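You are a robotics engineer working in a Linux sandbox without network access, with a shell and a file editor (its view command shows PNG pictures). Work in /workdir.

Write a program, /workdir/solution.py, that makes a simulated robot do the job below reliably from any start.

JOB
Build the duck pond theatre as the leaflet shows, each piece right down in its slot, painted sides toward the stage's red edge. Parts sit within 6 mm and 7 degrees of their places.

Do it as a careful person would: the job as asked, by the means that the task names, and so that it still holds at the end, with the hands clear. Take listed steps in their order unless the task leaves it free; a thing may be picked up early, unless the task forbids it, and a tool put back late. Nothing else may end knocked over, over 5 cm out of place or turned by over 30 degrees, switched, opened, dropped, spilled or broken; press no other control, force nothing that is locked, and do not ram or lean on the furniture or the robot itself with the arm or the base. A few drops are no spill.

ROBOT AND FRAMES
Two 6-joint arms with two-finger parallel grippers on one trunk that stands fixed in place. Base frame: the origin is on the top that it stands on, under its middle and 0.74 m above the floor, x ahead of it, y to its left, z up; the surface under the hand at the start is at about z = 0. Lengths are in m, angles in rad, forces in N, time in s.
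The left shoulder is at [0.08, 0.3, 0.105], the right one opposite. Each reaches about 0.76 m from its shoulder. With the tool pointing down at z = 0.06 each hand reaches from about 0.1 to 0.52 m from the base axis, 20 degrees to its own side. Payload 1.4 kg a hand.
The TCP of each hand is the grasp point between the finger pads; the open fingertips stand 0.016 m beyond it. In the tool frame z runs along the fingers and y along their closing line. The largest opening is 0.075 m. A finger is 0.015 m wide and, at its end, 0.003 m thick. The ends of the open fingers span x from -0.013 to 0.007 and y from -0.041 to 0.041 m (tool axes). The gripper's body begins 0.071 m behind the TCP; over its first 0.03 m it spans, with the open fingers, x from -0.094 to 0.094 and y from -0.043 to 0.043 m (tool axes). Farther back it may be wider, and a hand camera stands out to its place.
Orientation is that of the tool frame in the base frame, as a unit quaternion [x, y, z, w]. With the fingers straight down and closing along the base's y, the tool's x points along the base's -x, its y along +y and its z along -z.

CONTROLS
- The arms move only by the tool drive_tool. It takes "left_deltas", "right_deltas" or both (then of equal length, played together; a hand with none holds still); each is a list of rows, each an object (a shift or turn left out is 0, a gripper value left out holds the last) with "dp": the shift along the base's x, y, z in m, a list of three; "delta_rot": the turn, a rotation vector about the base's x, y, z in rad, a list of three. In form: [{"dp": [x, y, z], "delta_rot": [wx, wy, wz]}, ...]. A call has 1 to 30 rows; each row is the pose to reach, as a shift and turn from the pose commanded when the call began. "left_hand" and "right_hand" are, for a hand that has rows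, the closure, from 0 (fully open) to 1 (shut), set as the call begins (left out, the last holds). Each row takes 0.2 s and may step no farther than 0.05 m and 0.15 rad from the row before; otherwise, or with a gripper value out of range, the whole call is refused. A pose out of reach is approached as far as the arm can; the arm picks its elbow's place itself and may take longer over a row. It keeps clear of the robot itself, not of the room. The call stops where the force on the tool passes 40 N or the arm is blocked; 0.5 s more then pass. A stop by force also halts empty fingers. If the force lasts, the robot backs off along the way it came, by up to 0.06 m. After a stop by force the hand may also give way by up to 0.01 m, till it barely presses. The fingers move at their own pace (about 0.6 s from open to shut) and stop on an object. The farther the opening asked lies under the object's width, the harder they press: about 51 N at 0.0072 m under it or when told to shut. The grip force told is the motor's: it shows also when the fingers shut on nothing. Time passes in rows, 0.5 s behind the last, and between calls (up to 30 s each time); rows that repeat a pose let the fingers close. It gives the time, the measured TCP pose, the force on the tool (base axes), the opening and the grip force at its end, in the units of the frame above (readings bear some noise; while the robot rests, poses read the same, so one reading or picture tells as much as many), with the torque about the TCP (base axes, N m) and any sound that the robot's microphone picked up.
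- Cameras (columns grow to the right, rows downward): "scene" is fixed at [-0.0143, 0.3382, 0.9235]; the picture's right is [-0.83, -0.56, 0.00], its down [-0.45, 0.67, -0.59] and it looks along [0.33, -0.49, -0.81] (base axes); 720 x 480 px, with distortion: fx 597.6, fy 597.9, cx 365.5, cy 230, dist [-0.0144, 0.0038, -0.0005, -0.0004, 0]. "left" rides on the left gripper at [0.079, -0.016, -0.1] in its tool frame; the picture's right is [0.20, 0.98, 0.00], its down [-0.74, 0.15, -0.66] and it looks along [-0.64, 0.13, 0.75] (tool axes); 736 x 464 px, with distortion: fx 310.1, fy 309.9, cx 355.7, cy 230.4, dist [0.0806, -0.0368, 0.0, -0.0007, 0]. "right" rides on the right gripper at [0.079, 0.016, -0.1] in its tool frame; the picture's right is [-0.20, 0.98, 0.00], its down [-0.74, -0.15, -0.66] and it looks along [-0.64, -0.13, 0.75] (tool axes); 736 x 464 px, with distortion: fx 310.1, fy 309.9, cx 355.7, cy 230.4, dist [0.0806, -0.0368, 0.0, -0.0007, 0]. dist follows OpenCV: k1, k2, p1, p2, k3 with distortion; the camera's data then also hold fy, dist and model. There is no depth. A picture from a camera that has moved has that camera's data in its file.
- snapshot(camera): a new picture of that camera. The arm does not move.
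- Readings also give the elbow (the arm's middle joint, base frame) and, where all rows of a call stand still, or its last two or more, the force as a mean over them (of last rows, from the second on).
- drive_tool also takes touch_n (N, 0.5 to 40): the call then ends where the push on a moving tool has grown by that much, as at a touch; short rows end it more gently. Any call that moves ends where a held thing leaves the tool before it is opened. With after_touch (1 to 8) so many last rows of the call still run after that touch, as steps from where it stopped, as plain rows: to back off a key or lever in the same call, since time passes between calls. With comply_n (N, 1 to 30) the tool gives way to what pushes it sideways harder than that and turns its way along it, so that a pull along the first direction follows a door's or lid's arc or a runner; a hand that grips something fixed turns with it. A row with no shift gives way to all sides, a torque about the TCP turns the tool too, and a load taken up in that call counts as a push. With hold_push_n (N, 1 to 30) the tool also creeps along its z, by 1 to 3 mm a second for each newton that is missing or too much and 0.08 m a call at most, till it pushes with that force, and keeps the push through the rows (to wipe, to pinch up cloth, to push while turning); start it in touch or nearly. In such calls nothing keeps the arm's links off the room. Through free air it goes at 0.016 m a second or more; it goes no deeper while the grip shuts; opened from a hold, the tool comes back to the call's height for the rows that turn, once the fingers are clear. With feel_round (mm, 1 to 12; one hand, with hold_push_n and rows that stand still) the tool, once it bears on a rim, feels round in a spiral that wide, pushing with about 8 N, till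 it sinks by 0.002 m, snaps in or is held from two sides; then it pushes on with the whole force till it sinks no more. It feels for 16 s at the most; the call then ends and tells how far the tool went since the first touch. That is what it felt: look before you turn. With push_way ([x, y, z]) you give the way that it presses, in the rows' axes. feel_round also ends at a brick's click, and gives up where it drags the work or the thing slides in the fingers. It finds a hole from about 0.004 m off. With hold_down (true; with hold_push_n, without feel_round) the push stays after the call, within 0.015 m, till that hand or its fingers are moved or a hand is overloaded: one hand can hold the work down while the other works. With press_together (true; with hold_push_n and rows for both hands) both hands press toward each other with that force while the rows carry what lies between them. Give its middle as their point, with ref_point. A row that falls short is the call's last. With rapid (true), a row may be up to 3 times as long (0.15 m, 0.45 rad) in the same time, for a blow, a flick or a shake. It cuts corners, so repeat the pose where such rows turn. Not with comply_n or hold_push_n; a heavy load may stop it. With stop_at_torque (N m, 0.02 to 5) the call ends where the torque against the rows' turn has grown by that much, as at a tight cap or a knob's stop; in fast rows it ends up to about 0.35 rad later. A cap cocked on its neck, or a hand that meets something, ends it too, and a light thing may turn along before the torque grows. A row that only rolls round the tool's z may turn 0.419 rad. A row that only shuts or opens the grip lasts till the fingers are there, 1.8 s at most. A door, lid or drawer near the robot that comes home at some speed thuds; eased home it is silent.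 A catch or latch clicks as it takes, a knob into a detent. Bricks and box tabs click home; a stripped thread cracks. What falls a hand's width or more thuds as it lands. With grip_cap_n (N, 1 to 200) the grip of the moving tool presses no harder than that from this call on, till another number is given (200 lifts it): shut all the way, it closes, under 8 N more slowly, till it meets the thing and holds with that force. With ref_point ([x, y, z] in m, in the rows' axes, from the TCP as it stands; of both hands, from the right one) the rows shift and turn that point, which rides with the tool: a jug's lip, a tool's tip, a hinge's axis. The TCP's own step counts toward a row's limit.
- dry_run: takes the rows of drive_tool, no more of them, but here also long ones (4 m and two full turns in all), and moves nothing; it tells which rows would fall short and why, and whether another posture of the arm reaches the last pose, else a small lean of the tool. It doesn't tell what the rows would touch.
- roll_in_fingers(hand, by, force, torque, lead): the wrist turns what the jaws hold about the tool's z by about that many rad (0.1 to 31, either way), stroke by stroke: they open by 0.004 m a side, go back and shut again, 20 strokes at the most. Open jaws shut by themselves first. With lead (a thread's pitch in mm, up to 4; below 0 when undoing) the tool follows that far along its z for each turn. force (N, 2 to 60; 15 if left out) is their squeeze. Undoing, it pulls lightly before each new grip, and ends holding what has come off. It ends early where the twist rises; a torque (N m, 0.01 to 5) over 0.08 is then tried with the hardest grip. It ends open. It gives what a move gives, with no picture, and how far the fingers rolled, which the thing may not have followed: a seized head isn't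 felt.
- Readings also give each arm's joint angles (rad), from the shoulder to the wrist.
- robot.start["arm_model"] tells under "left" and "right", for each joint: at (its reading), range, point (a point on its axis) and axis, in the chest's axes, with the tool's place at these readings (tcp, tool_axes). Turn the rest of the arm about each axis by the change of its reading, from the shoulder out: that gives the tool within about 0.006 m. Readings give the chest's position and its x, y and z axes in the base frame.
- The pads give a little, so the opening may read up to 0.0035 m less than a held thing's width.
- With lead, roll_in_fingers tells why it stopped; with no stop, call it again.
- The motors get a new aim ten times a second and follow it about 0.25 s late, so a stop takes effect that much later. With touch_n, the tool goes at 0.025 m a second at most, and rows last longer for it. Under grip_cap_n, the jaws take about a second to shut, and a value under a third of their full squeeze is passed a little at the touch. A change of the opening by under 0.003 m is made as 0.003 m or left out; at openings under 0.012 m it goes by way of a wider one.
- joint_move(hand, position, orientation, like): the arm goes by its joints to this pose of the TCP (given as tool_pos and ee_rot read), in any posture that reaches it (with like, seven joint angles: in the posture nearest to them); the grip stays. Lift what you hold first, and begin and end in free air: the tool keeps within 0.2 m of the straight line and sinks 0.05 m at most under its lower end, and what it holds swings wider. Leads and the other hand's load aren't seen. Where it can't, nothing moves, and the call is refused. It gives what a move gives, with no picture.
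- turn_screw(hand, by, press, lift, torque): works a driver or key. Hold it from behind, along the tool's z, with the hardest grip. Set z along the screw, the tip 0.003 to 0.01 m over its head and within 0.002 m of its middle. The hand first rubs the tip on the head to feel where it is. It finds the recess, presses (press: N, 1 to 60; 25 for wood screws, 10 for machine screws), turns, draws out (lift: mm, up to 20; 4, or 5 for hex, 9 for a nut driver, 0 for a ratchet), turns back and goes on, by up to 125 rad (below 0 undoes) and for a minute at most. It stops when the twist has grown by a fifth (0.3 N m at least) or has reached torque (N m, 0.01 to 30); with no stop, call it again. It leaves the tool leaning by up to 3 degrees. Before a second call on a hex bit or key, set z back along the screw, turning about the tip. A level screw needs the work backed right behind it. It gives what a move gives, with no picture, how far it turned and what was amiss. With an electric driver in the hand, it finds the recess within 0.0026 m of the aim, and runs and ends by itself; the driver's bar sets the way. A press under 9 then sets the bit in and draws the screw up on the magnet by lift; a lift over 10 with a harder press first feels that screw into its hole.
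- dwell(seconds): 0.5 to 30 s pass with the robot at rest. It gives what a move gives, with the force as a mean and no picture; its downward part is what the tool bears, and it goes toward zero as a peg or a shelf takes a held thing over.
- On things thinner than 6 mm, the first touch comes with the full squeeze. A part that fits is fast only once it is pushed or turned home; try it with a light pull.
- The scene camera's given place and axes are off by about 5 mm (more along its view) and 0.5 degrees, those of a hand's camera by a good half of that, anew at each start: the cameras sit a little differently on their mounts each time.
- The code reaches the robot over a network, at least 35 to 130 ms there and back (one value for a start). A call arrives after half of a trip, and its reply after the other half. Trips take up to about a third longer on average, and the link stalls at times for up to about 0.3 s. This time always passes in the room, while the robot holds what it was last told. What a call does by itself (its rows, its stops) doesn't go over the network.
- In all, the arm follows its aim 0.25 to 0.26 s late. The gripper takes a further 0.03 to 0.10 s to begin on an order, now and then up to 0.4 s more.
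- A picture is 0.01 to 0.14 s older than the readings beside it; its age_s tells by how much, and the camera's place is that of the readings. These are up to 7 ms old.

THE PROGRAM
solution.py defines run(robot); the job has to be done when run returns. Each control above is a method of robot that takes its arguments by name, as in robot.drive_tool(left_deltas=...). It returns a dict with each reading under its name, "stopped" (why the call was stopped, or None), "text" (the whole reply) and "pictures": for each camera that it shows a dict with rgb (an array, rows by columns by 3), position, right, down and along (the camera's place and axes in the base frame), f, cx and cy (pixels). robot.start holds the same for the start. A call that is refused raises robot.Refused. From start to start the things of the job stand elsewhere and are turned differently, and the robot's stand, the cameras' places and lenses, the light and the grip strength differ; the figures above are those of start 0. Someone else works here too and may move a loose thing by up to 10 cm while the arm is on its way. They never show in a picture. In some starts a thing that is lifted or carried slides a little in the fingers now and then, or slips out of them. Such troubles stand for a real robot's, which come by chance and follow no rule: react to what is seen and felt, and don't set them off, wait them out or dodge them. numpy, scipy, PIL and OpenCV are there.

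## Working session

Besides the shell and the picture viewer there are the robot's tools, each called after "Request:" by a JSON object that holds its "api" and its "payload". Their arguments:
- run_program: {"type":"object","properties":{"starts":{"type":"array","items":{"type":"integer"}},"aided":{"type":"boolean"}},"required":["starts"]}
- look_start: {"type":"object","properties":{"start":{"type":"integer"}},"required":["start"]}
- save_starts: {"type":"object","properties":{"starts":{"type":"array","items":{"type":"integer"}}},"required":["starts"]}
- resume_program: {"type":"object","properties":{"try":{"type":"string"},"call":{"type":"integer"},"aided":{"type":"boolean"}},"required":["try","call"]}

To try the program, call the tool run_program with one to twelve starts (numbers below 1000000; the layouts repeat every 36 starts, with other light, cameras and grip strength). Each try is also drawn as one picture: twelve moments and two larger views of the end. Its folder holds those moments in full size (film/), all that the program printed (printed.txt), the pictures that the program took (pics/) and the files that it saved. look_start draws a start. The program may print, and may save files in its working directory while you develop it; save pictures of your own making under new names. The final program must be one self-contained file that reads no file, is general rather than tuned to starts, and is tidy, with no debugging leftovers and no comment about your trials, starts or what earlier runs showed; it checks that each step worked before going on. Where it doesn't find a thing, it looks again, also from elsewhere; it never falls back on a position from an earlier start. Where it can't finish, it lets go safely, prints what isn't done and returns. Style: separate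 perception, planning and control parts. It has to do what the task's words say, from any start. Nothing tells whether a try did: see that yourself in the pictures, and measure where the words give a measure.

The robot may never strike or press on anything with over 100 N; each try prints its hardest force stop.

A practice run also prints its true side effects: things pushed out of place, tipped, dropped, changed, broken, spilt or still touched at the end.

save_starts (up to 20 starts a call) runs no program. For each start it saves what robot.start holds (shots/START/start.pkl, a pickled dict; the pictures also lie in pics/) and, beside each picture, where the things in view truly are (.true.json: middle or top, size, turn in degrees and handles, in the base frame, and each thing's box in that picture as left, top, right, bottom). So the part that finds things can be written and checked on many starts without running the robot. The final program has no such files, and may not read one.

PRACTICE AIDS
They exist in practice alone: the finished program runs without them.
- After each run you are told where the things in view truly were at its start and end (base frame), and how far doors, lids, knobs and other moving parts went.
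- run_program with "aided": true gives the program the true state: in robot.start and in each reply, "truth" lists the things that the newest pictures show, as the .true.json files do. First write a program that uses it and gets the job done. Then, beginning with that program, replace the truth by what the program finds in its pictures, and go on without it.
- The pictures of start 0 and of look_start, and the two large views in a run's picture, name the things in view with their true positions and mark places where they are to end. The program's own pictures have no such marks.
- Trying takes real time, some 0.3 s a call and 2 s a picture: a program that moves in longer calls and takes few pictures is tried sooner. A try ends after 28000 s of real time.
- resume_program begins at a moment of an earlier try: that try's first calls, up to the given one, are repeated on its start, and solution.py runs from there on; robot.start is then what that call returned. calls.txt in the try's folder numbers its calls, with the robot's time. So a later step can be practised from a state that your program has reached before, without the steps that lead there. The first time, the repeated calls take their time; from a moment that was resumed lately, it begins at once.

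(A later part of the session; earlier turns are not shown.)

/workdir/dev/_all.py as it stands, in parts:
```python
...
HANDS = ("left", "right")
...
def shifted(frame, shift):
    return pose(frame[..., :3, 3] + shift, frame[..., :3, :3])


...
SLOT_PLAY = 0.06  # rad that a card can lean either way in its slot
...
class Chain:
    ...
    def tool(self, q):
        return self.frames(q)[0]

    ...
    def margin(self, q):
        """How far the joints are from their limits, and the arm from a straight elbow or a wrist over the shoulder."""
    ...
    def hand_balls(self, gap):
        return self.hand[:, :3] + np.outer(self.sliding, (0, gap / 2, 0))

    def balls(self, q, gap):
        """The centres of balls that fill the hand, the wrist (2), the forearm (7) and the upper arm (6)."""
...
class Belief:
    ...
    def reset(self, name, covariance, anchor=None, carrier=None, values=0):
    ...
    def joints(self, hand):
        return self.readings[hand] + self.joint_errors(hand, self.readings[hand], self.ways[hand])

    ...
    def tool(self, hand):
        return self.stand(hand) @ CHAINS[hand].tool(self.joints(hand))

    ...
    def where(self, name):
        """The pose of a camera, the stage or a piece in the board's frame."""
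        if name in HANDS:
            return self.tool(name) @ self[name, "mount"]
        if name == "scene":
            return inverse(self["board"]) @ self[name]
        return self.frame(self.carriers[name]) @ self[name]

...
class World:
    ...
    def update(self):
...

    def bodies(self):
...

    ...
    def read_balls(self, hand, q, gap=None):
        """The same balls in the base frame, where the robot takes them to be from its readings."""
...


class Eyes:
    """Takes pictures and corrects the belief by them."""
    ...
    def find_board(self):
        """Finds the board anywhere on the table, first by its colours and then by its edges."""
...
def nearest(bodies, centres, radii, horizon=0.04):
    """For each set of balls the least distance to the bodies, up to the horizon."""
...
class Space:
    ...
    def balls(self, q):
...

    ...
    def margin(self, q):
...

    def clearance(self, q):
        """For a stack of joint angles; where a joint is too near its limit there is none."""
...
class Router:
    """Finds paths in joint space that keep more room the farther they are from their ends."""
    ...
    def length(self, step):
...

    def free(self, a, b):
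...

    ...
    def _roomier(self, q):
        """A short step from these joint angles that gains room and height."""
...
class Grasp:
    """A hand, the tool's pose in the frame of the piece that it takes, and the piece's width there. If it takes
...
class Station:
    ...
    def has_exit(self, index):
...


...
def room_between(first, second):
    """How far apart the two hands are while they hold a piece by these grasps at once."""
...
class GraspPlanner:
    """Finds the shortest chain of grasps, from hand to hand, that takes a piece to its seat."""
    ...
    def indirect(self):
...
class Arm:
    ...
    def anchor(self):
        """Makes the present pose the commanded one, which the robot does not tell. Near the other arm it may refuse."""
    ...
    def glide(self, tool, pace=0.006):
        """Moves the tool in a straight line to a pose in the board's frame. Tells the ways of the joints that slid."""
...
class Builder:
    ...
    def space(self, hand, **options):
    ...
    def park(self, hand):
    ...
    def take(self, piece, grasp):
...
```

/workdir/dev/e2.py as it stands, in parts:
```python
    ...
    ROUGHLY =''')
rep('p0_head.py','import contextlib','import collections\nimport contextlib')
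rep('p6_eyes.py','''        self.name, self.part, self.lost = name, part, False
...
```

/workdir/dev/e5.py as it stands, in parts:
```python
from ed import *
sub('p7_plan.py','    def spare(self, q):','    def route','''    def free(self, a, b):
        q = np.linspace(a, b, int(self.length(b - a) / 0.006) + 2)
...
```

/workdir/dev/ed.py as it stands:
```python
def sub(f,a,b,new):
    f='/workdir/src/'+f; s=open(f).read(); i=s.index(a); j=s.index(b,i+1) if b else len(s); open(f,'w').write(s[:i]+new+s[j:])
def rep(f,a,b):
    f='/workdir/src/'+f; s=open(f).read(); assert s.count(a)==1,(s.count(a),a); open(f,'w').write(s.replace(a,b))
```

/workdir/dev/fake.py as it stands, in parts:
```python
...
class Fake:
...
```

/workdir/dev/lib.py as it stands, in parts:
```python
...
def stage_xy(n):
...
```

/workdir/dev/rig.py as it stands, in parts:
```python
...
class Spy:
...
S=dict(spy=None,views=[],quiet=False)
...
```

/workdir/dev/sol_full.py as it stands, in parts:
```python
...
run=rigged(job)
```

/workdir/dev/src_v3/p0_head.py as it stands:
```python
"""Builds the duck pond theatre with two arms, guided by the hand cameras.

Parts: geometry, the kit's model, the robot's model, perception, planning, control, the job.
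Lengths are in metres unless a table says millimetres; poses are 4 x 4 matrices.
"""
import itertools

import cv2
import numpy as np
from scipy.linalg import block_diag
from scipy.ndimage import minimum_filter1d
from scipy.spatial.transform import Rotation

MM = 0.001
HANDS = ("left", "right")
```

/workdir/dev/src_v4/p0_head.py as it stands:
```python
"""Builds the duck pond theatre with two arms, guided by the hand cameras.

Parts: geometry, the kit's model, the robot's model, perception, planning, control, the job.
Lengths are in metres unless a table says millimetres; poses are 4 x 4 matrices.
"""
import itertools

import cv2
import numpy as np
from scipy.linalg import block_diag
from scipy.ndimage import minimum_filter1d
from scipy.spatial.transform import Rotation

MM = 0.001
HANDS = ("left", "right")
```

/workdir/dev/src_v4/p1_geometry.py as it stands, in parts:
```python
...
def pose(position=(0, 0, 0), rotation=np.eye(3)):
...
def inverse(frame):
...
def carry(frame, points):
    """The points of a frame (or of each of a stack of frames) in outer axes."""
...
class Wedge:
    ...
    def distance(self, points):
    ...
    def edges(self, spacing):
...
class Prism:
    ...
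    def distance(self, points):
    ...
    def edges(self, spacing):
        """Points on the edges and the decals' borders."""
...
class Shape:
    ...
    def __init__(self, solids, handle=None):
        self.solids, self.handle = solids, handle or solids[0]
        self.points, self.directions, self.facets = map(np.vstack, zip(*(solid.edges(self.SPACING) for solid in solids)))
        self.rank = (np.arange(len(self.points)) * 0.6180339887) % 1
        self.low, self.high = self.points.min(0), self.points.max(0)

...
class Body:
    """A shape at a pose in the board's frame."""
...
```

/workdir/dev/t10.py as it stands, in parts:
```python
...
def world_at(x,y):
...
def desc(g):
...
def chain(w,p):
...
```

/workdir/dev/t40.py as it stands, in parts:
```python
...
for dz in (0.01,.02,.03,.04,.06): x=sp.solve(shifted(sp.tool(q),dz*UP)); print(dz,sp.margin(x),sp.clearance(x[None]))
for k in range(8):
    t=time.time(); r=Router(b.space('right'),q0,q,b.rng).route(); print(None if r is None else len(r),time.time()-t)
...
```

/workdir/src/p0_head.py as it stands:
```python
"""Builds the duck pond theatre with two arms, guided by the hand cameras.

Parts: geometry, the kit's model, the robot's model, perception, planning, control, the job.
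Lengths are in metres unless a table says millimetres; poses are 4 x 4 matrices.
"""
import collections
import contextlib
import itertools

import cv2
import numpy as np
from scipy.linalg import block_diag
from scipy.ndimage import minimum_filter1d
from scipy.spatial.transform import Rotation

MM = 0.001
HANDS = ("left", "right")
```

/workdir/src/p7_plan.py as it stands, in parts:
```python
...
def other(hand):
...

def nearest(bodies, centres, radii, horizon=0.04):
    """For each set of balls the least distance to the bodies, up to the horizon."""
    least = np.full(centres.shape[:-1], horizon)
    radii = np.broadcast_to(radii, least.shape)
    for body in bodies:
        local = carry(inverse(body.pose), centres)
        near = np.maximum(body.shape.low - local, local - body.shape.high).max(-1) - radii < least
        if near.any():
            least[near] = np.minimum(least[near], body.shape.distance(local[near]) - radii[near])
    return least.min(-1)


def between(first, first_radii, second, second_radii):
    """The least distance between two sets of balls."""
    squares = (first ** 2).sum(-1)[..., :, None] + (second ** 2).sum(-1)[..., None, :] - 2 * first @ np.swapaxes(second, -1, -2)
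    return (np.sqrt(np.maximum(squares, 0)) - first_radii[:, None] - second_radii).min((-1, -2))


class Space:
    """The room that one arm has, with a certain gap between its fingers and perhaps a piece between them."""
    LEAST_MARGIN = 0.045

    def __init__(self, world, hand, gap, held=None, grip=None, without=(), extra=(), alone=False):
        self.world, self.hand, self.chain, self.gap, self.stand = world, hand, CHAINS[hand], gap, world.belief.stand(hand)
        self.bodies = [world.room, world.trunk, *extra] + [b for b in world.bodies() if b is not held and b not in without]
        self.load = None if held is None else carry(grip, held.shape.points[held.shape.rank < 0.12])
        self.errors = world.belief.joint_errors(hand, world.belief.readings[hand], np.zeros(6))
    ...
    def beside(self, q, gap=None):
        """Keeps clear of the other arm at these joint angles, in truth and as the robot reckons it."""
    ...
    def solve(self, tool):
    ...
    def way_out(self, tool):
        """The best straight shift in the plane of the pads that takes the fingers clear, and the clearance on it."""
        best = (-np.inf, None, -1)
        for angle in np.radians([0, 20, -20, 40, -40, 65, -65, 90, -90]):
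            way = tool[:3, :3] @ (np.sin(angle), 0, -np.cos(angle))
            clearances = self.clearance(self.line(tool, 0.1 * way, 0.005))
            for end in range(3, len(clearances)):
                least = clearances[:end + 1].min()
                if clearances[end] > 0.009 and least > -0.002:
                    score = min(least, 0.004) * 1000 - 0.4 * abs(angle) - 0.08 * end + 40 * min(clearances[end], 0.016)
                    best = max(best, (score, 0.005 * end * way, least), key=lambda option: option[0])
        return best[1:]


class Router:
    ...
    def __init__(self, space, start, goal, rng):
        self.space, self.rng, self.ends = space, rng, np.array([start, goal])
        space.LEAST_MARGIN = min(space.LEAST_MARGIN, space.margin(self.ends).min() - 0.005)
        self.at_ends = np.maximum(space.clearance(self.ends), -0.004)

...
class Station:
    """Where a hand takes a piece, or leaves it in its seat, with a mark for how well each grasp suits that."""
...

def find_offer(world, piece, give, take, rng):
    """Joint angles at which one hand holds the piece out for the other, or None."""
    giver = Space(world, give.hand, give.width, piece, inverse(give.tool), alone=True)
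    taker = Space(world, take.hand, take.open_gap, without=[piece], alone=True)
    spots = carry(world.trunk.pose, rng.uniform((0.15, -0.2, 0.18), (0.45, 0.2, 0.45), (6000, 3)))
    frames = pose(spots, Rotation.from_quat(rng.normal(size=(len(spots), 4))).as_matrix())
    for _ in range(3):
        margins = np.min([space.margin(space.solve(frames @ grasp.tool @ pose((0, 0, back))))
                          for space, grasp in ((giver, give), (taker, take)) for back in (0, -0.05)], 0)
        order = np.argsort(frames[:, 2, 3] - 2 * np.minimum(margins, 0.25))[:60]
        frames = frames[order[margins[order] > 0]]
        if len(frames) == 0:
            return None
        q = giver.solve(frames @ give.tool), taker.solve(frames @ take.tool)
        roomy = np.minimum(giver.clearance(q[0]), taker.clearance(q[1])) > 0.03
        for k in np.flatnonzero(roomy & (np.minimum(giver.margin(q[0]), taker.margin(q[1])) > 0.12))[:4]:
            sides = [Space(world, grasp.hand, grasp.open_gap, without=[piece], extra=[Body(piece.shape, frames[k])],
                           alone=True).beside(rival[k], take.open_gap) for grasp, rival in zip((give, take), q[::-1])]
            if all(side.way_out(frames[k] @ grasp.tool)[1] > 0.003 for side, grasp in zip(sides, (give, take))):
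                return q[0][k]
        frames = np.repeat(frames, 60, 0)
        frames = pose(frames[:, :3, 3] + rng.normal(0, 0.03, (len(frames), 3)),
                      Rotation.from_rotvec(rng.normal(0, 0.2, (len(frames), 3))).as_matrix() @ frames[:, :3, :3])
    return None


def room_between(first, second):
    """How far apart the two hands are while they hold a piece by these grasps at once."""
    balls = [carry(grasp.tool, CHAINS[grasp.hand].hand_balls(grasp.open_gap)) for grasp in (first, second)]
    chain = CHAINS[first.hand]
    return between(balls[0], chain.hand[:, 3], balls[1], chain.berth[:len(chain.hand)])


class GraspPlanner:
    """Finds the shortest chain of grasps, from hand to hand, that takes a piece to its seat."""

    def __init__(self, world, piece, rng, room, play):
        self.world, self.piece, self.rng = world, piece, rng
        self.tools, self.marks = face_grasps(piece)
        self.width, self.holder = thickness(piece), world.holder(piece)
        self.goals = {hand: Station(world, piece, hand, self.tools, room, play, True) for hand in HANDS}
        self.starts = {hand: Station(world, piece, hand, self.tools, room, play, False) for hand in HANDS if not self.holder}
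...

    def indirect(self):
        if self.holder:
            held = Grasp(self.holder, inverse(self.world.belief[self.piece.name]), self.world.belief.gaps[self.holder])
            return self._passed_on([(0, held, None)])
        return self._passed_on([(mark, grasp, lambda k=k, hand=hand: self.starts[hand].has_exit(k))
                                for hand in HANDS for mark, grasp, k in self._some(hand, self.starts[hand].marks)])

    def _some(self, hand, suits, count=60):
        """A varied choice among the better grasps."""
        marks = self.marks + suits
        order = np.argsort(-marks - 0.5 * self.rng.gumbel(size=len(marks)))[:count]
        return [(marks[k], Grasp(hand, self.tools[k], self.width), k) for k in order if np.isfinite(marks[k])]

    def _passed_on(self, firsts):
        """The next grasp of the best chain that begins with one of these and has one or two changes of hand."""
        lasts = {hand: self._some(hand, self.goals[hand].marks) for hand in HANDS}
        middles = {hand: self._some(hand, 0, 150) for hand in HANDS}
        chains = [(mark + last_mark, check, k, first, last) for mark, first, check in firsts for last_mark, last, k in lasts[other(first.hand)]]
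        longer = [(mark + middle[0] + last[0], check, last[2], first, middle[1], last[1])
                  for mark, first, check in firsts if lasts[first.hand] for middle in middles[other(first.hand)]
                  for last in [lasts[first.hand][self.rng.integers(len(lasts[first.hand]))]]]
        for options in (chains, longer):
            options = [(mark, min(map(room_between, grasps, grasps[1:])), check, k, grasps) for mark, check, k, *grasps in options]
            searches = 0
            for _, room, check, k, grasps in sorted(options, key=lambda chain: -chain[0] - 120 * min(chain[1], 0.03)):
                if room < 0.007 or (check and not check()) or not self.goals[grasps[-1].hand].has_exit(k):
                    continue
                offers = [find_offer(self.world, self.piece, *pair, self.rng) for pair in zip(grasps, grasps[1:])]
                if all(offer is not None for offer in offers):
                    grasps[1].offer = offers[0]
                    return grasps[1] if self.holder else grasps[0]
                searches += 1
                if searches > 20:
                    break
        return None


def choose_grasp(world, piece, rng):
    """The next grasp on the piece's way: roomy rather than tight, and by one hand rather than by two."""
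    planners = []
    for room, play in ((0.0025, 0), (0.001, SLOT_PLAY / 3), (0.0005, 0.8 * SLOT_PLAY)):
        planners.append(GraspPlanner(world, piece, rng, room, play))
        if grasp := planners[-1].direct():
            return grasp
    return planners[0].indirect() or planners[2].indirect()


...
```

```bash
cd /workdir/dev; cat >> t40.py <<'EOF'
print()
for k in range(3):
  sp=b.space('right'); R=Router(sp,q0,q,b.rng); R.room=R.ROOM; x=q
  for k in range(5):
    x=R._roomier(x); L=np.linspace(x,q0,60); print(x,sp.clearance(x[None]),'%.3f %.3f'%(sp.margin(x),R.length(x-q)),sp.tool(x)[:3,3],R.free(x,q0),sp.clearance(L).min())
print(sp.tool(q),sp.tool(q0))
EOF
sed -i 's/^for k in range(8):/for k in range(0):/' t40.py; python t40.py | tail -23
```

```text
[-0.4167  0.0342  1.7135  1.459   1.403  -1.9616] [0.0092] 0.077 0.006 [-0.024  -0.2741  0.1396] False -0.0009249217878490801
[-0.4116  0.0301  1.7153  1.4555  1.4151 -1.924 ] [0.0092] 0.080 0.010 [-0.0255 -0.2747  0.1403] False -0.0019064092729177708
[-0.4137  0.0274  1.7272  1.4423  1.4181 -1.9404] [0.0093] 0.094 0.010 [-0.0249 -0.2759  0.1381] False -0.0019780985001687525
[-0.4201  0.0245  1.7349  1.4346  1.4042 -1.9625] [0.0092] 0.097 0.012 [-0.0238 -0.2755  0.1367] False -0.0007569804707812391
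[-0.4201  0.0245  1.7349  1.4346  1.4042 -1.9625] [0.0092] 0.097 0.012 [-0.0238 -0.2755  0.1367] False -0.0007569804707812391
[-0.4181  0.0151  1.7046  1.4666  1.4046 -1.9842] [0.0094] 0.069 0.012 [-0.0238 -0.2745  0.1469] False 0.0006303575656502356
[-0.4125 -0.029   1.6182  1.4325  1.3385 -1.9361] [0.0218] 0.104 0.049 [ 0.0008 -0.2723  0.1828] True 0.01604440608025026
[-0.4024 -0.0647  1.5469  1.3387  1.3177 -1.8582] [0.04] 0.197 0.086 [ 0.0283 -0.2783  0.2209] True 0.04
[-0.3913 -0.1054  1.4875  1.2418  1.341  -1.7557] [0.04] 0.294 0.122 [ 0.0455 -0.2871  0.2629] True 0.04
[-0.4013 -0.1552  1.4117  1.1682  1.3434 -1.7379] [0.04] 0.321 0.161 [ 0.0534 -0.295   0.3182] True 0.04
[-0.4079  0.0352  1.7256  1.4482  1.4213 -1.963 ] [0.0091] 0.088 0.006 [-0.0241 -0.2747  0.1365] False -0.001083845933108203
[-0.4079  0.0352  1.7256  1.4482  1.4213 -1.963 ] [0.0091] 0.088 0.006 [-0.0241 -0.2747  0.1365] False -0.001083845933108203
[-0.425   0.0178  1.7182  1.4469  1.4014 -1.9557] [0.0093] 0.089 0.012 [-0.024  -0.2765  0.1427] False -0.0004646757162571004
[-0.425   0.0178  1.7182  1.4469  1.4014 -1.9557] [0.0093] 0.089 0.012 [-0.024  -0.2765  0.1427] False -0.0004646757162571004
[-0.425   0.0178  1.7182  1.4469  1.4014 -1.9557] [0.0093] 0.089 0.012 [-0.024  -0.2765  0.1427] False -0.0004646757162571004
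[[-0.     -1.     -0.     -0.023 ]
 [-0.9848  0.      0.1736 -0.2737]
 [-0.1736  0.     -0.9848  0.1375]
 [ 0.      0.      0.      1.    ]] [[-0.4251  0.6903  0.5855 -0.0663]
 [ 0.4056  0.7235 -0.5586 -0.345 ]
 [-0.8092 -0.     -0.5875  0.3409]
 [ 0.      0.      0.      1.    ]]
```

```bash
cd /workdir/dev; python - <<'EOF'
from ed import *
rep('p7_plan.py','clearances[end] > 0.009 and','clearances[end] > 0.0105 and')
rep('p7_plan.py','40 * min(clearances[end], 0.016)','70 * min(clearances[end], 0.018)')
EOF
sed -i '/^print()/,$d' t40.py; sed -i '0,/^for k in range(0):/s//for k in range(5):/' t40.py; python t40.py | tail -5 | cut -c1-100;  (time timeout 500 python fake.py 7 2>&1 | grep -E "Trying|Error|line |hook|notch|calls|rows|UNF|grasp" | cut -c1-150 | tail -70)
```

```text
3 1.1722314357757568
3 0.9268703460693359
3 1.0328574180603027
3 0.9617385864257812
3 0.9574534893035889
  File "/workdir/dev/rig.py", line 37, in run
  File "/workdir/solution.py", line 4, in job
  File "/workdir/dev/_all.py", line 1886, in prepare
  File "/workdir/dev/_all.py", line 1843, in park
  File "/workdir/dev/_all.py", line 1836, in go
calls 4 real 38 in calls 0 cpu 38 MB 298
rows 5
real	0m38.197s
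user	0m35.952s
sys	0m1.979s
```

```bash
cd /workdir/dev; cat > t41.py <<'EOF'
from rig import *
from fake import Fake
os.chdir('/tmp')
lib.Eyes.examine=lambda s,c,*a: s.world.update() or dict.fromkeys([s.world.board,s.world.stage,*a],True)
def parts(sp,x):
    c=sp.balls(x[None]); r=sp.chain.radii
    return [(getattr(B,'name',sp.bodies.index(B)),round(1000*float(nearest([B],c[:,:-5],r[:-5])[0]),1)) for B in sp.bodies if nearest([B],c[:,:-5],r[:-5])[0]<0.03]
for st in map(int,sys.argv[1:]):
  f=Fake(st); spy=S['spy']=Spy(f); b=spy.b=Builder(spy); b.eyes.find_board(); print(st,b.belief['board'][:3,3],stage_xy(st))
  for h in HANDS:
    a=b.arms[h]; a.anchor(); sp=b.space(h); x=b.belief.joints(h); print(h,x,sp.clearance(x[None]),sp.margin(x),parts(sp,x))
    a.glide(shifted(a.tool,.03*UP),.02); x=b.belief.joints(h); print(h,x,sp.clearance(x[None]),sp.margin(x),parts(sp,x),parts(sp,b.PARKED))
    t=time.time()
    try: b.park(h)
    except Trouble as e: print(e)
    print('%.1f'%(time.time()-t))
EOF
python t41.py 7 9
```

```text
7 [ 0.27   -0.2239  0.    ] [ 0.277 -0.21 ]
left [0.0102 0.4441 1.3395 1.3816 1.5624 0.0141] [-0.0065] 0.15335458406014624 [(0, -6.5)]
left [0.0102 0.4556 1.2018 1.5072 1.5624 0.0141] [-1.] 0.027768242669840237 [(0, -6.5)] []
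no free path for the left arm
37.5
right [-1.0773  0.3964  1.3954  1.3588  1.5648 -1.0615] [0.0165] 0.17694073306059077 [('right pillar', 16.5)]
right [-1.0773  0.4084  1.2616  1.4828  1.5648 -1.0615] [0.0226] 0.052970726737570084 [('right pillar', 22.6)] []
0.6
9 [ 0.27   -0.0555  0.    ] [ 0.277 -0.06 ]
left [0.0109 0.0795 1.7673 1.3146 1.5614 0.0135] [0.024] 0.22046362912563988 [('apple tree', 27.4), ('mother duck', 24.0)]
left [0.0109 0.082  1.6443 1.4345 1.5614 0.0135] [0.04] 0.100493959855946 [] []
0.2
right [ 0.0087  0.4589  1.2894  1.4245  1.5589 -0.0037] [0.0347] 0.11035066656581827 []
right [ 0.0087  0.4763  1.142   1.5258  1.5589 -0.0037] [-1.] 0.009020108113670267 [] []
0.2
```

```bash
cd /workdir/dev; python - <<'EOF'
from ed import *
rep('p7_plan.py','np.maximum(space.clearance(self.ends), -0.004)','np.maximum(space.clearance(self.ends), (-0.03, -0.004))')
EOF
python t41.py 7 | cut -c1-120; (time timeout 500 python fake.py 7 2>&1 | grep -E "Trying|Error|line |hook|notch|calls|rows|UNF|grasp" | cut -c1-150 | tail -70)
```

```text
7 [ 0.27   -0.2239  0.    ] [ 0.277 -0.21 ]
left [0.0102 0.4441 1.3395 1.3816 1.5624 0.0141] [-0.0065] 0.15335458406014624 [(0, -6.5)]
left [0.0102 0.4556 1.2018 1.5072 1.5624 0.0141] [-1.] 0.027768242669840237 [(0, -6.5)] []
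3.5
right [-1.0773  0.3964  1.3954  1.3588  1.5648 -1.0615] [0.0165] 0.17694073306059077 [('right pillar', 16.5)]
right [-1.0773  0.4075  1.2607  1.4823  1.5648 -1.0615] [0.0227] 0.05349106147716731 [('right pillar', 22.7)] []
0.5
  [28] grasp sky right [ 0.   0.6 -0.8] [ 0.  0. 92.]
  [56] grasp sun right [ 0.  0. -1.] [ 0.   0.  -3.3]
  [79] hook [-0.3  0.1 17.6] 0.0015
  [80] hook [ 0.8  0.3 10.7] 0.0015
  [82] notch [ 0.8  0.3 10.7] 0.43241024744382967 -0.0628747338106288 -0.051525737799934114
  [93] grasp hill right [ 0.  -0.3 -0.9] [ 0. 99. 19.]
  [126] grasp apple tree right [ 0.   0.5 -0.9] [ 0.  0. 64.]
  [157] grasp cherry tree right [ 0.   0.2 -1. ] [  0.  -15.8  73.2]
  [188] grasp long wave right [ 0.  -0.3 -0.9] [  0. -22.  24.]
  [222] grasp mother duck right [ 0.   0.3 -0.9] [ 0.   2.1 18.7]
  [254] grasp first duckling right [ 0.  0. -1.] [ 0.  -2.3 13.3]
  [286] grasp second duckling right [ 0.   0.2 -1. ] [ 0.   4.7 16.3]
  [318] grasp left reed right [ 0.  -0.5 -0.9] [ 0.  -0.  14.5]
  [352] grasp right reed right [ 0.  0. -1.] [ 0.  -0.  14.5]
  [383] grasp short wave right [ 0.  0. -1.] [ 0.  -9.2 14.5]
  [416] grasp left pillar right [ 0.  -0.3 -0.9] [ 0.   6.  21.3]
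  [449] grasp right pillar right [ 0.   0.2 -1. ] [  0.  -18.   21.3]
  [482] grasp arch left [ 0.  -0.8 -0.6] [ 0.  33.  26.2]
UNFINISHED []
calls 513 real 330 in calls 1 cpu 327 MB 513
rows 4382
real	5m30.705s
user	4m57.052s
sys	0m30.298s
```

```bash
cd /workdir/dev; python - <<'EOF'
from ed import *
sub('p7_plan.py','def between(','class Space','''def between(first, first_radii, second, second_radii):
    """The least distance between two sets of balls, or between those of each pair in two stacks of sets."""
    if first.ndim == 3:
        pairs = zip(first, np.broadcast_to(second, (len(first), *second.shape[-2:])))
        return np.array([between(a, first_radii, b, second_radii) for a, b in pairs])
    return ((cdist(first, second) - second_radii).min(1) - first_radii).min()


''')
rep('p0_head.py','from scipy.spatial.transform','from scipy.spatial.distance import cdist\nfrom scipy.spatial.transform')
EOF
(time timeout 500 python fake.py 8 2>&1 | grep -E "Trying|Error|line |hook|notch|calls|rows|UNF|grasp" | cut -c1-150 | tail -70)
```

```text
  [24] grasp sky left [ 0.  -0.9 -0.5] [  0.   0. 125.]
  [53] grasp sun right [ 0.   0.6 -0.8] [ 0.   0.  -0.3]
  [71] hook [ 0.2 -0.1 18.8] 0.0015
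  [72] hook [ 0.5 -0.1 10.8] 0.0015
  [74] notch [ 0.5 -0.1 10.8] -0.04211332097438217 -0.06131221353320767 -0.04861330878144961
  [85] grasp hill right [ 0.  -0.3 -0.9] [  0.  -55.   50.6]
  [94] grasp hill left [0. 0. 1.] [  0.  -11.   12.7]
Trying again: no way to grasp the hill
real	8m20.013s
user	8m17.598s
sys	0m0.473s
```

```bash
cd /workdir/dev; cat > t42.py <<'EOF'
from t10 import *
import lib,cProfile,pstats
w=world_at(.327,-.16)
for n in ('sky','sun'): w.belief.reset(n,w.IN_SLOT,w.pieces[n].part.seat,'stage')
w.update(); p=w.pieces['hill']
for room,play in ((0.0025, 0), (0.001, SLOT_PLAY / 3), (0.0005, 0.8 * SLOT_PLAY)):
    t=time.time(); P=GraspPlanner(w,p,rng,room,play); print('%.1f'%(time.time()-t))
    for h in HANDS:
        for nm,S in (('start',P.starts[h]),('goal',P.goals[h])):
            k=np.flatnonzero(np.isfinite(S.marks)); k=k[np.argsort(-(S.marks+P.marks)[k])]
            print(h,nm,len(k),[desc(Grasp(h,P.tools[i],.004))[1:]+'%s'%S.has_exit(i) for i in k[:4]])
old=lib.find_offer
def fo(w,p,a,b,rng):
    t=time.time(); r=old(w,p,a,b,rng); print(desc(a),desc(b),'%.3f'%room_between(a,b),r is not None,'%.1f'%(time.time()-t),flush=True); return r
lib.find_offer=fo
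t=time.time(); P=GraspPlanner(w,p,rng,0.0025,0); cProfile.run('g=P.indirect()','/tmp/prof'); print(desc(g),time.time()-t)
pstats.Stats('/tmp/prof').sort_stats('cumtime').print_stats(14)
EOF
timeout 400 python t42.py | cut -c1-190
```

```text
2.2
left start 0 []
left goal 8 ['+1 t -50 (  88,  57)True', '+1 t -50 (  99,  51)True', '+1 t -50 (  88,  63)True', '+1 t -50 (  99,  44)True']
right start 864 ['-1 t -10 (   0,  25)False', '+1 t -20 (   0,  19)False', '-1 t -20 (   0,  38)True', '+1 t -20 (   0,  25)False']
right goal 23 ['+1 t +40 ( -88,  44)True', '+1 t +30 ( -88,  44)True', '+1 t +30 ( -88,  38)True', '+1 t +30 ( -88,  32)True']
2.3
left start 0 []
left goal 20 ['+1 t -50 (  88,  57)True', '+1 t -50 (  99,  44)True', '+1 t -50 (  88,  51)True', '+1 t -50 (  88,  63)True']
right start 964 ['-1 t -10 (   0,  25)True', '+1 t -20 (   0,  19)False', '-1 t -20 (   0,  38)True', '+1 t -20 (   0,  25)False']
right goal 41 ['+1 t +30 ( -88,  32)True', '+1 t +30 ( -88,  38)True', '+1 t +30 ( -88,  44)True', '+1 t +40 ( -77,  44)True']
2.4
left start 0 []
left goal 45 ['+1 t -50 (  88,  51)True', '+1 t -50 (  88,  57)True', '+1 t -50 (  77,  63)True', '+1 t -50 (  77,  57)True']
right start 1002 ['-1 t -10 (   0,  25)True', '+1 t -20 (   0,  19)False', '-1 t -20 (   0,  38)True', '+1 t -20 (   0,  25)False']
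right goal 100 ['-1 t  +0 (  22,  63)True', '-1 t +10 (  33,  70)True', '-1 t  +0 (  33,  70)True', '-1 t  +0 (  33,  63)True']
r-1 t -40 (  11,  57) l+1 t+160 ( -11,  13) 0.030 False 4.3
l+1 t+160 ( -11,  13) r+1 t +30 ( -88,  32) 0.055 False 1.6
r-1 t -30 (   0,  57) l-1 t+170 ( -22,   6) 0.034 False 3.6
l-1 t+170 ( -22,   6) r+1 t +30 ( -88,  44) 0.051 False 1.4
r-1 t -30 (  44,  38) l+1 t+160 ( -11,  25) 0.033 False 4.0
l+1 t+160 ( -11,  25) r+1 t +30 ( -88,  44) 0.055 False 1.7
r+1 t -50 ( -11,  44) l-1 t-160 (  33,  13) 0.032 False 2.7
l-1 t-160 (  33,  13) r+1 t +30 ( -88,  38) 0.099 False 1.4
r+1 t -30 (  11,  44) l+1 t+140 ( -33,  13) 0.035 False 3.0
l+1 t+140 ( -33,  13) r+1 t +30 ( -88,  44) 0.039 False 1.6
r-1 t -40 (  22,  57) l+1 t+170 ( -22,  25) 0.034 False 4.0
l+1 t+170 ( -22,  25) r+1 t +30 ( -88,  38) 0.043 False 2.0
r+1 t -50 (  11,  44) l+1 t+140 ( -33,  13) 0.034 False 3.4
l+1 t+140 ( -33,  13) r+1 t +30 ( -88,  32) 0.031 False 1.6
r-1 t -30 (  44,  38) l-1 t-160 (   0,  13) 0.026 False 2.8
l-1 t-160 (   0,  13) r+1 t +40 ( -88,  44) 0.072 False 2.0
r+1 t -30 (   0,  32) l-1 t-130 (  55,   6) 0.039 True 0.4
l-1 t-130 (  55,   6) r+1 t +30 ( -88,  38) 0.123 False 0.0
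r-1 t -20 (  11,  32) l+1 t+160 ( -44,  19) 0.033 False 3.9
l+1 t+160 ( -44,  19) r+1 t +40 ( -88,  44) 0.027 False 1.5
r+1 t -50 (   0,  51) l+1 t-170 (  44,  19) 0.029 True 0.4
l+1 t-170 (  44,  19) r+1 t +30 ( -88,  44) 0.108 True 0.4
r+1 t -50 (   0,  51) 55.54135608673096
Thu Dec 24 21:38:06 2026    /tmp/prof

         7790708 function calls (7643019 primitive calls) in 53.363 seconds

   Ordered by: cumulative time
   List reduced from 204 to 14 due to restriction <14>

   ncalls  tottime  percall  cumtime  percall filename:lineno(function)
        1    0.000    0.000   53.363   53.363 {built-in method builtins.exec}
        1    0.000    0.000   53.363   53.363 <string>:1(<module>)
        1    0.001    0.001   53.363   53.363 /workdir/dev/_all.py:1530(indirect)
        1    0.031    0.031   53.361   53.361 /workdir/dev/_all.py:1543(_passed_on)
       22    0.001    0.000   47.889    2.177 /workdir/dev/t42.py:13(fo)
       22    0.179    0.008   47.878    2.176 /workdir/dev/_all.py:1478(find_offer)
     2787    0.207    0.000   46.835    0.017 /workdir/dev/_all.py:1303(clearance)
      297    0.148    0.000   44.518    0.150 /workdir/dev/_all.py:1327(way_out)
 3453/960    0.006    0.000   42.815    0.045 {built-in method builtins.all}
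      458    0.003    0.000   42.813    0.093 /workdir/dev/_all.py:1496(<genexpr>)
     2787    4.186    0.002   25.466    0.009 /workdir/dev/_all.py:1249(nearest)
169847/26275    2.526    0.000   20.609    0.001 /workdir/dev/_all.py:1261(between)
   559471   18.534    0.000   18.534    0.000 {method 'reduce' of 'numpy.ufunc' objects}
    95500    0.053    0.000   15.378    0.000 {method 'max' of 'numpy.ndarray' objects}
```

```bash
cd /workdir/dev; cat > e6.py <<'EOF'
from ed import *
rep('p1_geometry.py','''        self.points, self.directions, self.facets = map(np.vstack, zip(*(solid.edges(self.SPACING) for solid in solids)))
''','''        edges = [solid.edges(self.SPACING) for solid in solids]
        self.points, self.directions, self.facets = map(np.vstack, zip(*edges))
        self.boxes = [(points.min(0), points.max(0)) for points, _, _ in edges]
''')
sub('p7_plan.py','def nearest(','def between','''def nearest(bodies, centres, radii, horizon=0.04):
    """For each set of balls the least distance to the bodies, up to the horizon."""
    points, radii = centres.reshape(-1, 3).T.copy(), np.broadcast_to(radii, centres.shape[:-1]).ravel()
    least = np.full(len(radii), horizon)

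    def near(local, low, high, chosen):
        return np.maximum(low[:, None] - local, local - high[:, None]).max(0) - radii[chosen] < least[chosen]

    for body in bodies:
        local = body.pose[:3, :3].T @ (points - body.pose[:3, 3:])
        some = np.flatnonzero(near(local, body.shape.low, body.shape.high, np.s_[:]))
        for solid, box in zip(body.shape.solids, body.shape.boxes) if len(some) else ():
            few = some[near(local.take(some, 1), *box, some)]
            if len(few):
                least[few] = np.minimum(least[few], solid.distance(local.take(few, 1).T) - radii[few])
    return least.reshape(centres.shape[:-1]).min(-1)


''')
sub('p7_plan.py','def find_offer','class GraspPlanner','''def find_offer(world, piece, give, take, rng):
    """Joint angles at which one hand holds the piece out for the other, or None."""
    grasps, radii, berth = (give, take), CHAINS[give.hand].radii, CHAINS[give.hand].berth
    giver = Space(world, give.hand, give.open_gap, piece, inverse(give.tool), alone=True)
    taker = Space(world, take.hand, take.open_gap, without=[piece], alone=True)
    spots = carry(world.trunk.pose, rng.uniform((0.15, -0.2, 0.18), (0.45, 0.2, 0.45), (6000, 3)))
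    frames = pose(spots, Rotation.from_quat(rng.normal(size=(len(spots), 4))).as_matrix())
    for _ in range(4):
        margins = np.min([space.margin(space.solve(frames @ grasp.tool @ pose((0, 0, back))))
                          for space, grasp in zip((giver, taker), grasps) for back in (0, -0.05)], 0)
        order = np.argsort(frames[:, 2, 3] - 2 * np.minimum(margins, 0.25))[:60]
        frames, margins = frames[order[margins[order] > 0]], margins[order[margins[order] > 0]]
        if len(frames) == 0:
            return None
        q = giver.solve(frames @ give.tool), taker.solve(frames @ take.tool)
        read = [world.read_balls(grasp.hand, angles, grasp.open_gap) for grasp, angles in zip(grasps, q)]
        room = np.min([giver.clearance(q[0]) - 0.022, taker.clearance(q[1]) - 0.022, 0.1 * margins,
                       between(giver.balls(q[0]), radii, taker.balls(q[1]), berth), between(read[0], radii, read[1], berth)], 0)
        best = np.argsort(-room)[:15]
        for k in best[room[best] > 0.008][:2]:
            sides = [Space(world, grasp.hand, grasp.open_gap, without=[piece], extra=[Body(piece.shape, frames[k])],
                           alone=True).beside(rival[k], max(give.open_gap, take.open_gap)) for grasp, rival in zip(grasps, q[::-1])]
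            if all(side.way_out(frames[k] @ grasp.tool)[1] > 0.002 for side, grasp in zip(sides, grasps)):
                return q[0][k]
        frames = np.repeat(frames[best], 100, 0)
        frames = pose(frames[:, :3, 3] + rng.normal(0, 0.03, (len(frames), 3)),
                      Rotation.from_rotvec(rng.normal(0, 0.2, (len(frames), 3))).as_matrix() @ frames[:, :3, :3])
    return None


def rooms_between(firsts, seconds):
    """For each pair of grasps from the two lists, about how far apart the hands are while both hold the piece."""
    chain = CHAINS[firsts[0].hand]
    few = np.r_[0:len(chain.hand):5, -9:-5]
    a, b = (np.array([carry(g.tool, CHAINS[g.hand].hand_balls(g.open_gap)[few]) for g in grasps]) for grasps in (firsts, seconds))
    radii = chain.hand[few, 3]
    gaps = (cdist(balls, b.reshape(-1, 3)).reshape(len(few), len(b), -1) - radii[:, None, None] for balls in a)
    return np.array([(gap.min(0) - radii).min(1) for gap in gaps]) - 0.01


''')
sub('p7_plan.py','    def indirect(self):','def choose_grasp','''    def indirect(self):
        """The next grasp of the best chain with one or two changes of hand."""
        if self.holder:
            held = Grasp(self.holder, inverse(self.world.belief[self.piece.name]), self.world.belief.gaps[self.holder])
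            held.mark, held.has_exit = 0, lambda: True
            firsts = {self.holder: [held]}
        else:
            firsts = {hand: self._some(hand, self.starts[hand], 400) for hand in HANDS}
        lasts = {hand: self._some(hand, self.goals[hand], 80) for hand in HANDS}
        short = [chain for hand in firsts for chain in self._chains(firsts[hand], lasts[other(hand)])]
        long = (chain for hand in firsts for chain in self._chains(firsts[hand], self._some(other(hand), None, 300), lasts[hand]))
        for chains in (short, long):
            chains = (grasps for _, grasps in sorted(chains, key=lambda chain: -chain[0]) if grasps[0].has_exit() and grasps[-1].has_exit())
            for grasps in itertools.islice(chains, 15):
                offers = (find_offer(self.world, self.piece, *pair, self.rng) for pair in zip(grasps, grasps[1:]))
                grasps[1].offer = next(offers)
                if grasps[1].offer is not None and all(offer is not None for offer in offers):
                    return grasps[1] if self.holder else grasps[0]
        return None

    def _some(self, hand, station, count):
        """A varied choice among the grasps that suit a station, or among all."""
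        marks, grasps = self.marks + (station.marks if station else 0), []
        for k in np.argsort(-marks - 1.5 * self.rng.gumbel(size=len(marks)))[:min(count, np.isfinite(marks).sum())]:
            grasps.append(Grasp(hand, self.tools[k], self.width))
            grasps[-1].mark, grasps[-1].has_exit = marks[k], functools.partial(Station.has_exit, station, k)
        return grasps

    def _chains(self, firsts, seconds, thirds=None):
        """For each second grasp, a first and perhaps a third that go well with it, and the chain's mark."""
        sides = [firsts] if thirds is None else [firsts, thirds]
        if not seconds or not all(sides):
            return []
        marks, partners = np.array([grasp.mark for grasp in seconds]), []
        for side in sides:
            rooms = rooms_between(seconds, side)
            fits = np.where(rooms > 0.005, 150 * np.minimum(rooms, 0.035), -np.inf) + [grasp.mark for grasp in side]
            fits = fits + 0.4 * self.rng.gumbel(size=fits.shape)
            marks = marks + fits.max(1)
            partners.append([side[k] for k in fits.argmax(1)])
        return [(mark, (first, second, *third)) for mark, second, first, *third in zip(marks, seconds, *partners) if np.isfinite(mark)]


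''')
rep('p0_head.py','import itertools','import functools\nimport itertools')
EOF
python e6.py; sed -i "s/'%.3f'%room_between(a,b)/'%.3f'%rooms_between([a],[b])[0,0]/" t42.py; timeout 400 python t42.py | cut -c1-190 | tail -32
```

```text
right goal 41 ['+1 t +30 ( -88,  32)True', '+1 t +30 ( -88,  38)True', '+1 t +30 ( -88,  44)True', '+1 t +40 ( -77,  44)True']
0.6
left start 0 []
left goal 45 ['+1 t -50 (  88,  51)True', '+1 t -50 (  88,  57)True', '+1 t -50 (  77,  63)True', '+1 t -50 (  77,  57)True']
right start 1002 ['-1 t -10 (   0,  25)True', '+1 t -20 (   0,  19)False', '-1 t -20 (   0,  38)True', '+1 t -20 (   0,  25)False']
right goal 100 ['-1 t  +0 (  22,  63)True', '-1 t +10 (  33,  70)True', '-1 t  +0 (  33,  70)True', '-1 t  +0 (  33,  63)True']
r-1 t -20 ( -88,  44) l+1 t -50 (  88,  57) 0.031 True 0.3
r-1 t -20 ( -88,  44) 0.950322151184082
Thu Dec 24 21:39:05 2026    /tmp/prof

         81630 function calls (80089 primitive calls) in 0.362 seconds

   Ordered by: cumulative time
   List reduced from 207 to 14 due to restriction <14>

   ncalls  tottime  percall  cumtime  percall filename:lineno(function)
        1    0.000    0.000    0.362    0.362 {built-in method builtins.exec}
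        1    0.000    0.000    0.362    0.362 <string>:1(<module>)
        1    0.000    0.000    0.362    0.362 /workdir/dev/_all.py:1546(indirect)
        4    0.002    0.000    0.261    0.065 /workdir/dev/_all.py:1336(way_out)
       38    0.002    0.000    0.255    0.007 /workdir/dev/_all.py:1312(clearance)
        1    0.000    0.000    0.253    0.253 {built-in method builtins.next}
        2    0.000    0.000    0.253    0.126 /workdir/dev/_all.py:1560(<genexpr>)
        1    0.000    0.000    0.253    0.253 /workdir/dev/t42.py:13(fo)
        1    0.006    0.006    0.252    0.252 /workdir/dev/_all.py:1487(find_offer)
    30/12    0.000    0.000    0.199    0.017 {built-in method builtins.all}
        3    0.000    0.000    0.199    0.066 /workdir/dev/_all.py:1509(<genexpr>)
  1583/76    0.021    0.000    0.163    0.002 /workdir/dev/_all.py:1270(between)
     1516    0.130    0.000    0.130    0.000 {built-in method scipy.spatial._distance_pybind.cdist_euclidean}
```

```bash
cd /workdir/dev; (time timeout 500 python fake.py 8 2>&1 | grep -E "Trying|Error|line |hook|notch|calls|rows|UNF|grasp" | cut -c1-150 | tail -70)
```

```text
  [24] grasp sky left [ 0.  -0.9 -0.5] [  0.   0. 125.]
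  [53] grasp sun right [ 0.   0.6 -0.8] [ 0.   0.  -0.3]
  [71] hook [ 0.2 -0.1 18.8] 0.0015
  [72] hook [ 0.5 -0.1 10.8] 0.0015
  [74] notch [ 0.5 -0.1 10.8] -0.04211332097438217 -0.06131221353320767 -0.04861330878144961
  [85] grasp hill right [ 0.  -0.3 -0.9] [  0.  -88.   44.3]
  [94] grasp hill left [ 0.  -0.8 -0.6] [ 0. 99. 57.]
  [127] grasp apple tree left [ 0.  -0.5 -0.9] [ 0.  0. 64.]
  [157] grasp cherry tree left [ 0.  -0.6 -0.8] [ 0.  26.4 73.2]
  [189] grasp long wave right [ 0.   0.3 -0.9] [ 0.  0. 24.]
  [217] grasp mother duck left [ 0.  -0.3 -0.9] [ 0.   2.1 18.7]
  [247] grasp first duckling left [ 0.  -0.5 -0.9] [ 0.   1.2 16.3]
  [279] grasp second duckling right [ 0.   0.2 -1. ] [ 0.   1.2 16.3]
  [309] grasp left reed right [ 0.  -0.2 -1. ] [ 0.  -0.  14.5]
  [340] grasp right reed right [ 0.  0. -1.] [ 0.  -0.  14.5]
  [370] grasp short wave right [ 0.   0.2 -1. ] [  0.  -18.3  14.5]
  [400] grasp left pillar right [ 0.   0.2 -1. ] [ 0.  -9.  74.7]
  [431] grasp right pillar right [ 0.  -0.3 -0.9] [ 0.   6.  42.7]
  [462] grasp arch right [ 0.   0.6 -0.8] [ 0.   0.  19.6]
UNFINISHED []
calls 496 real 85 in calls 1 cpu 85 MB 168
rows 3862
real	1m25.142s
user	1m24.234s
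sys	0m0.762s
```

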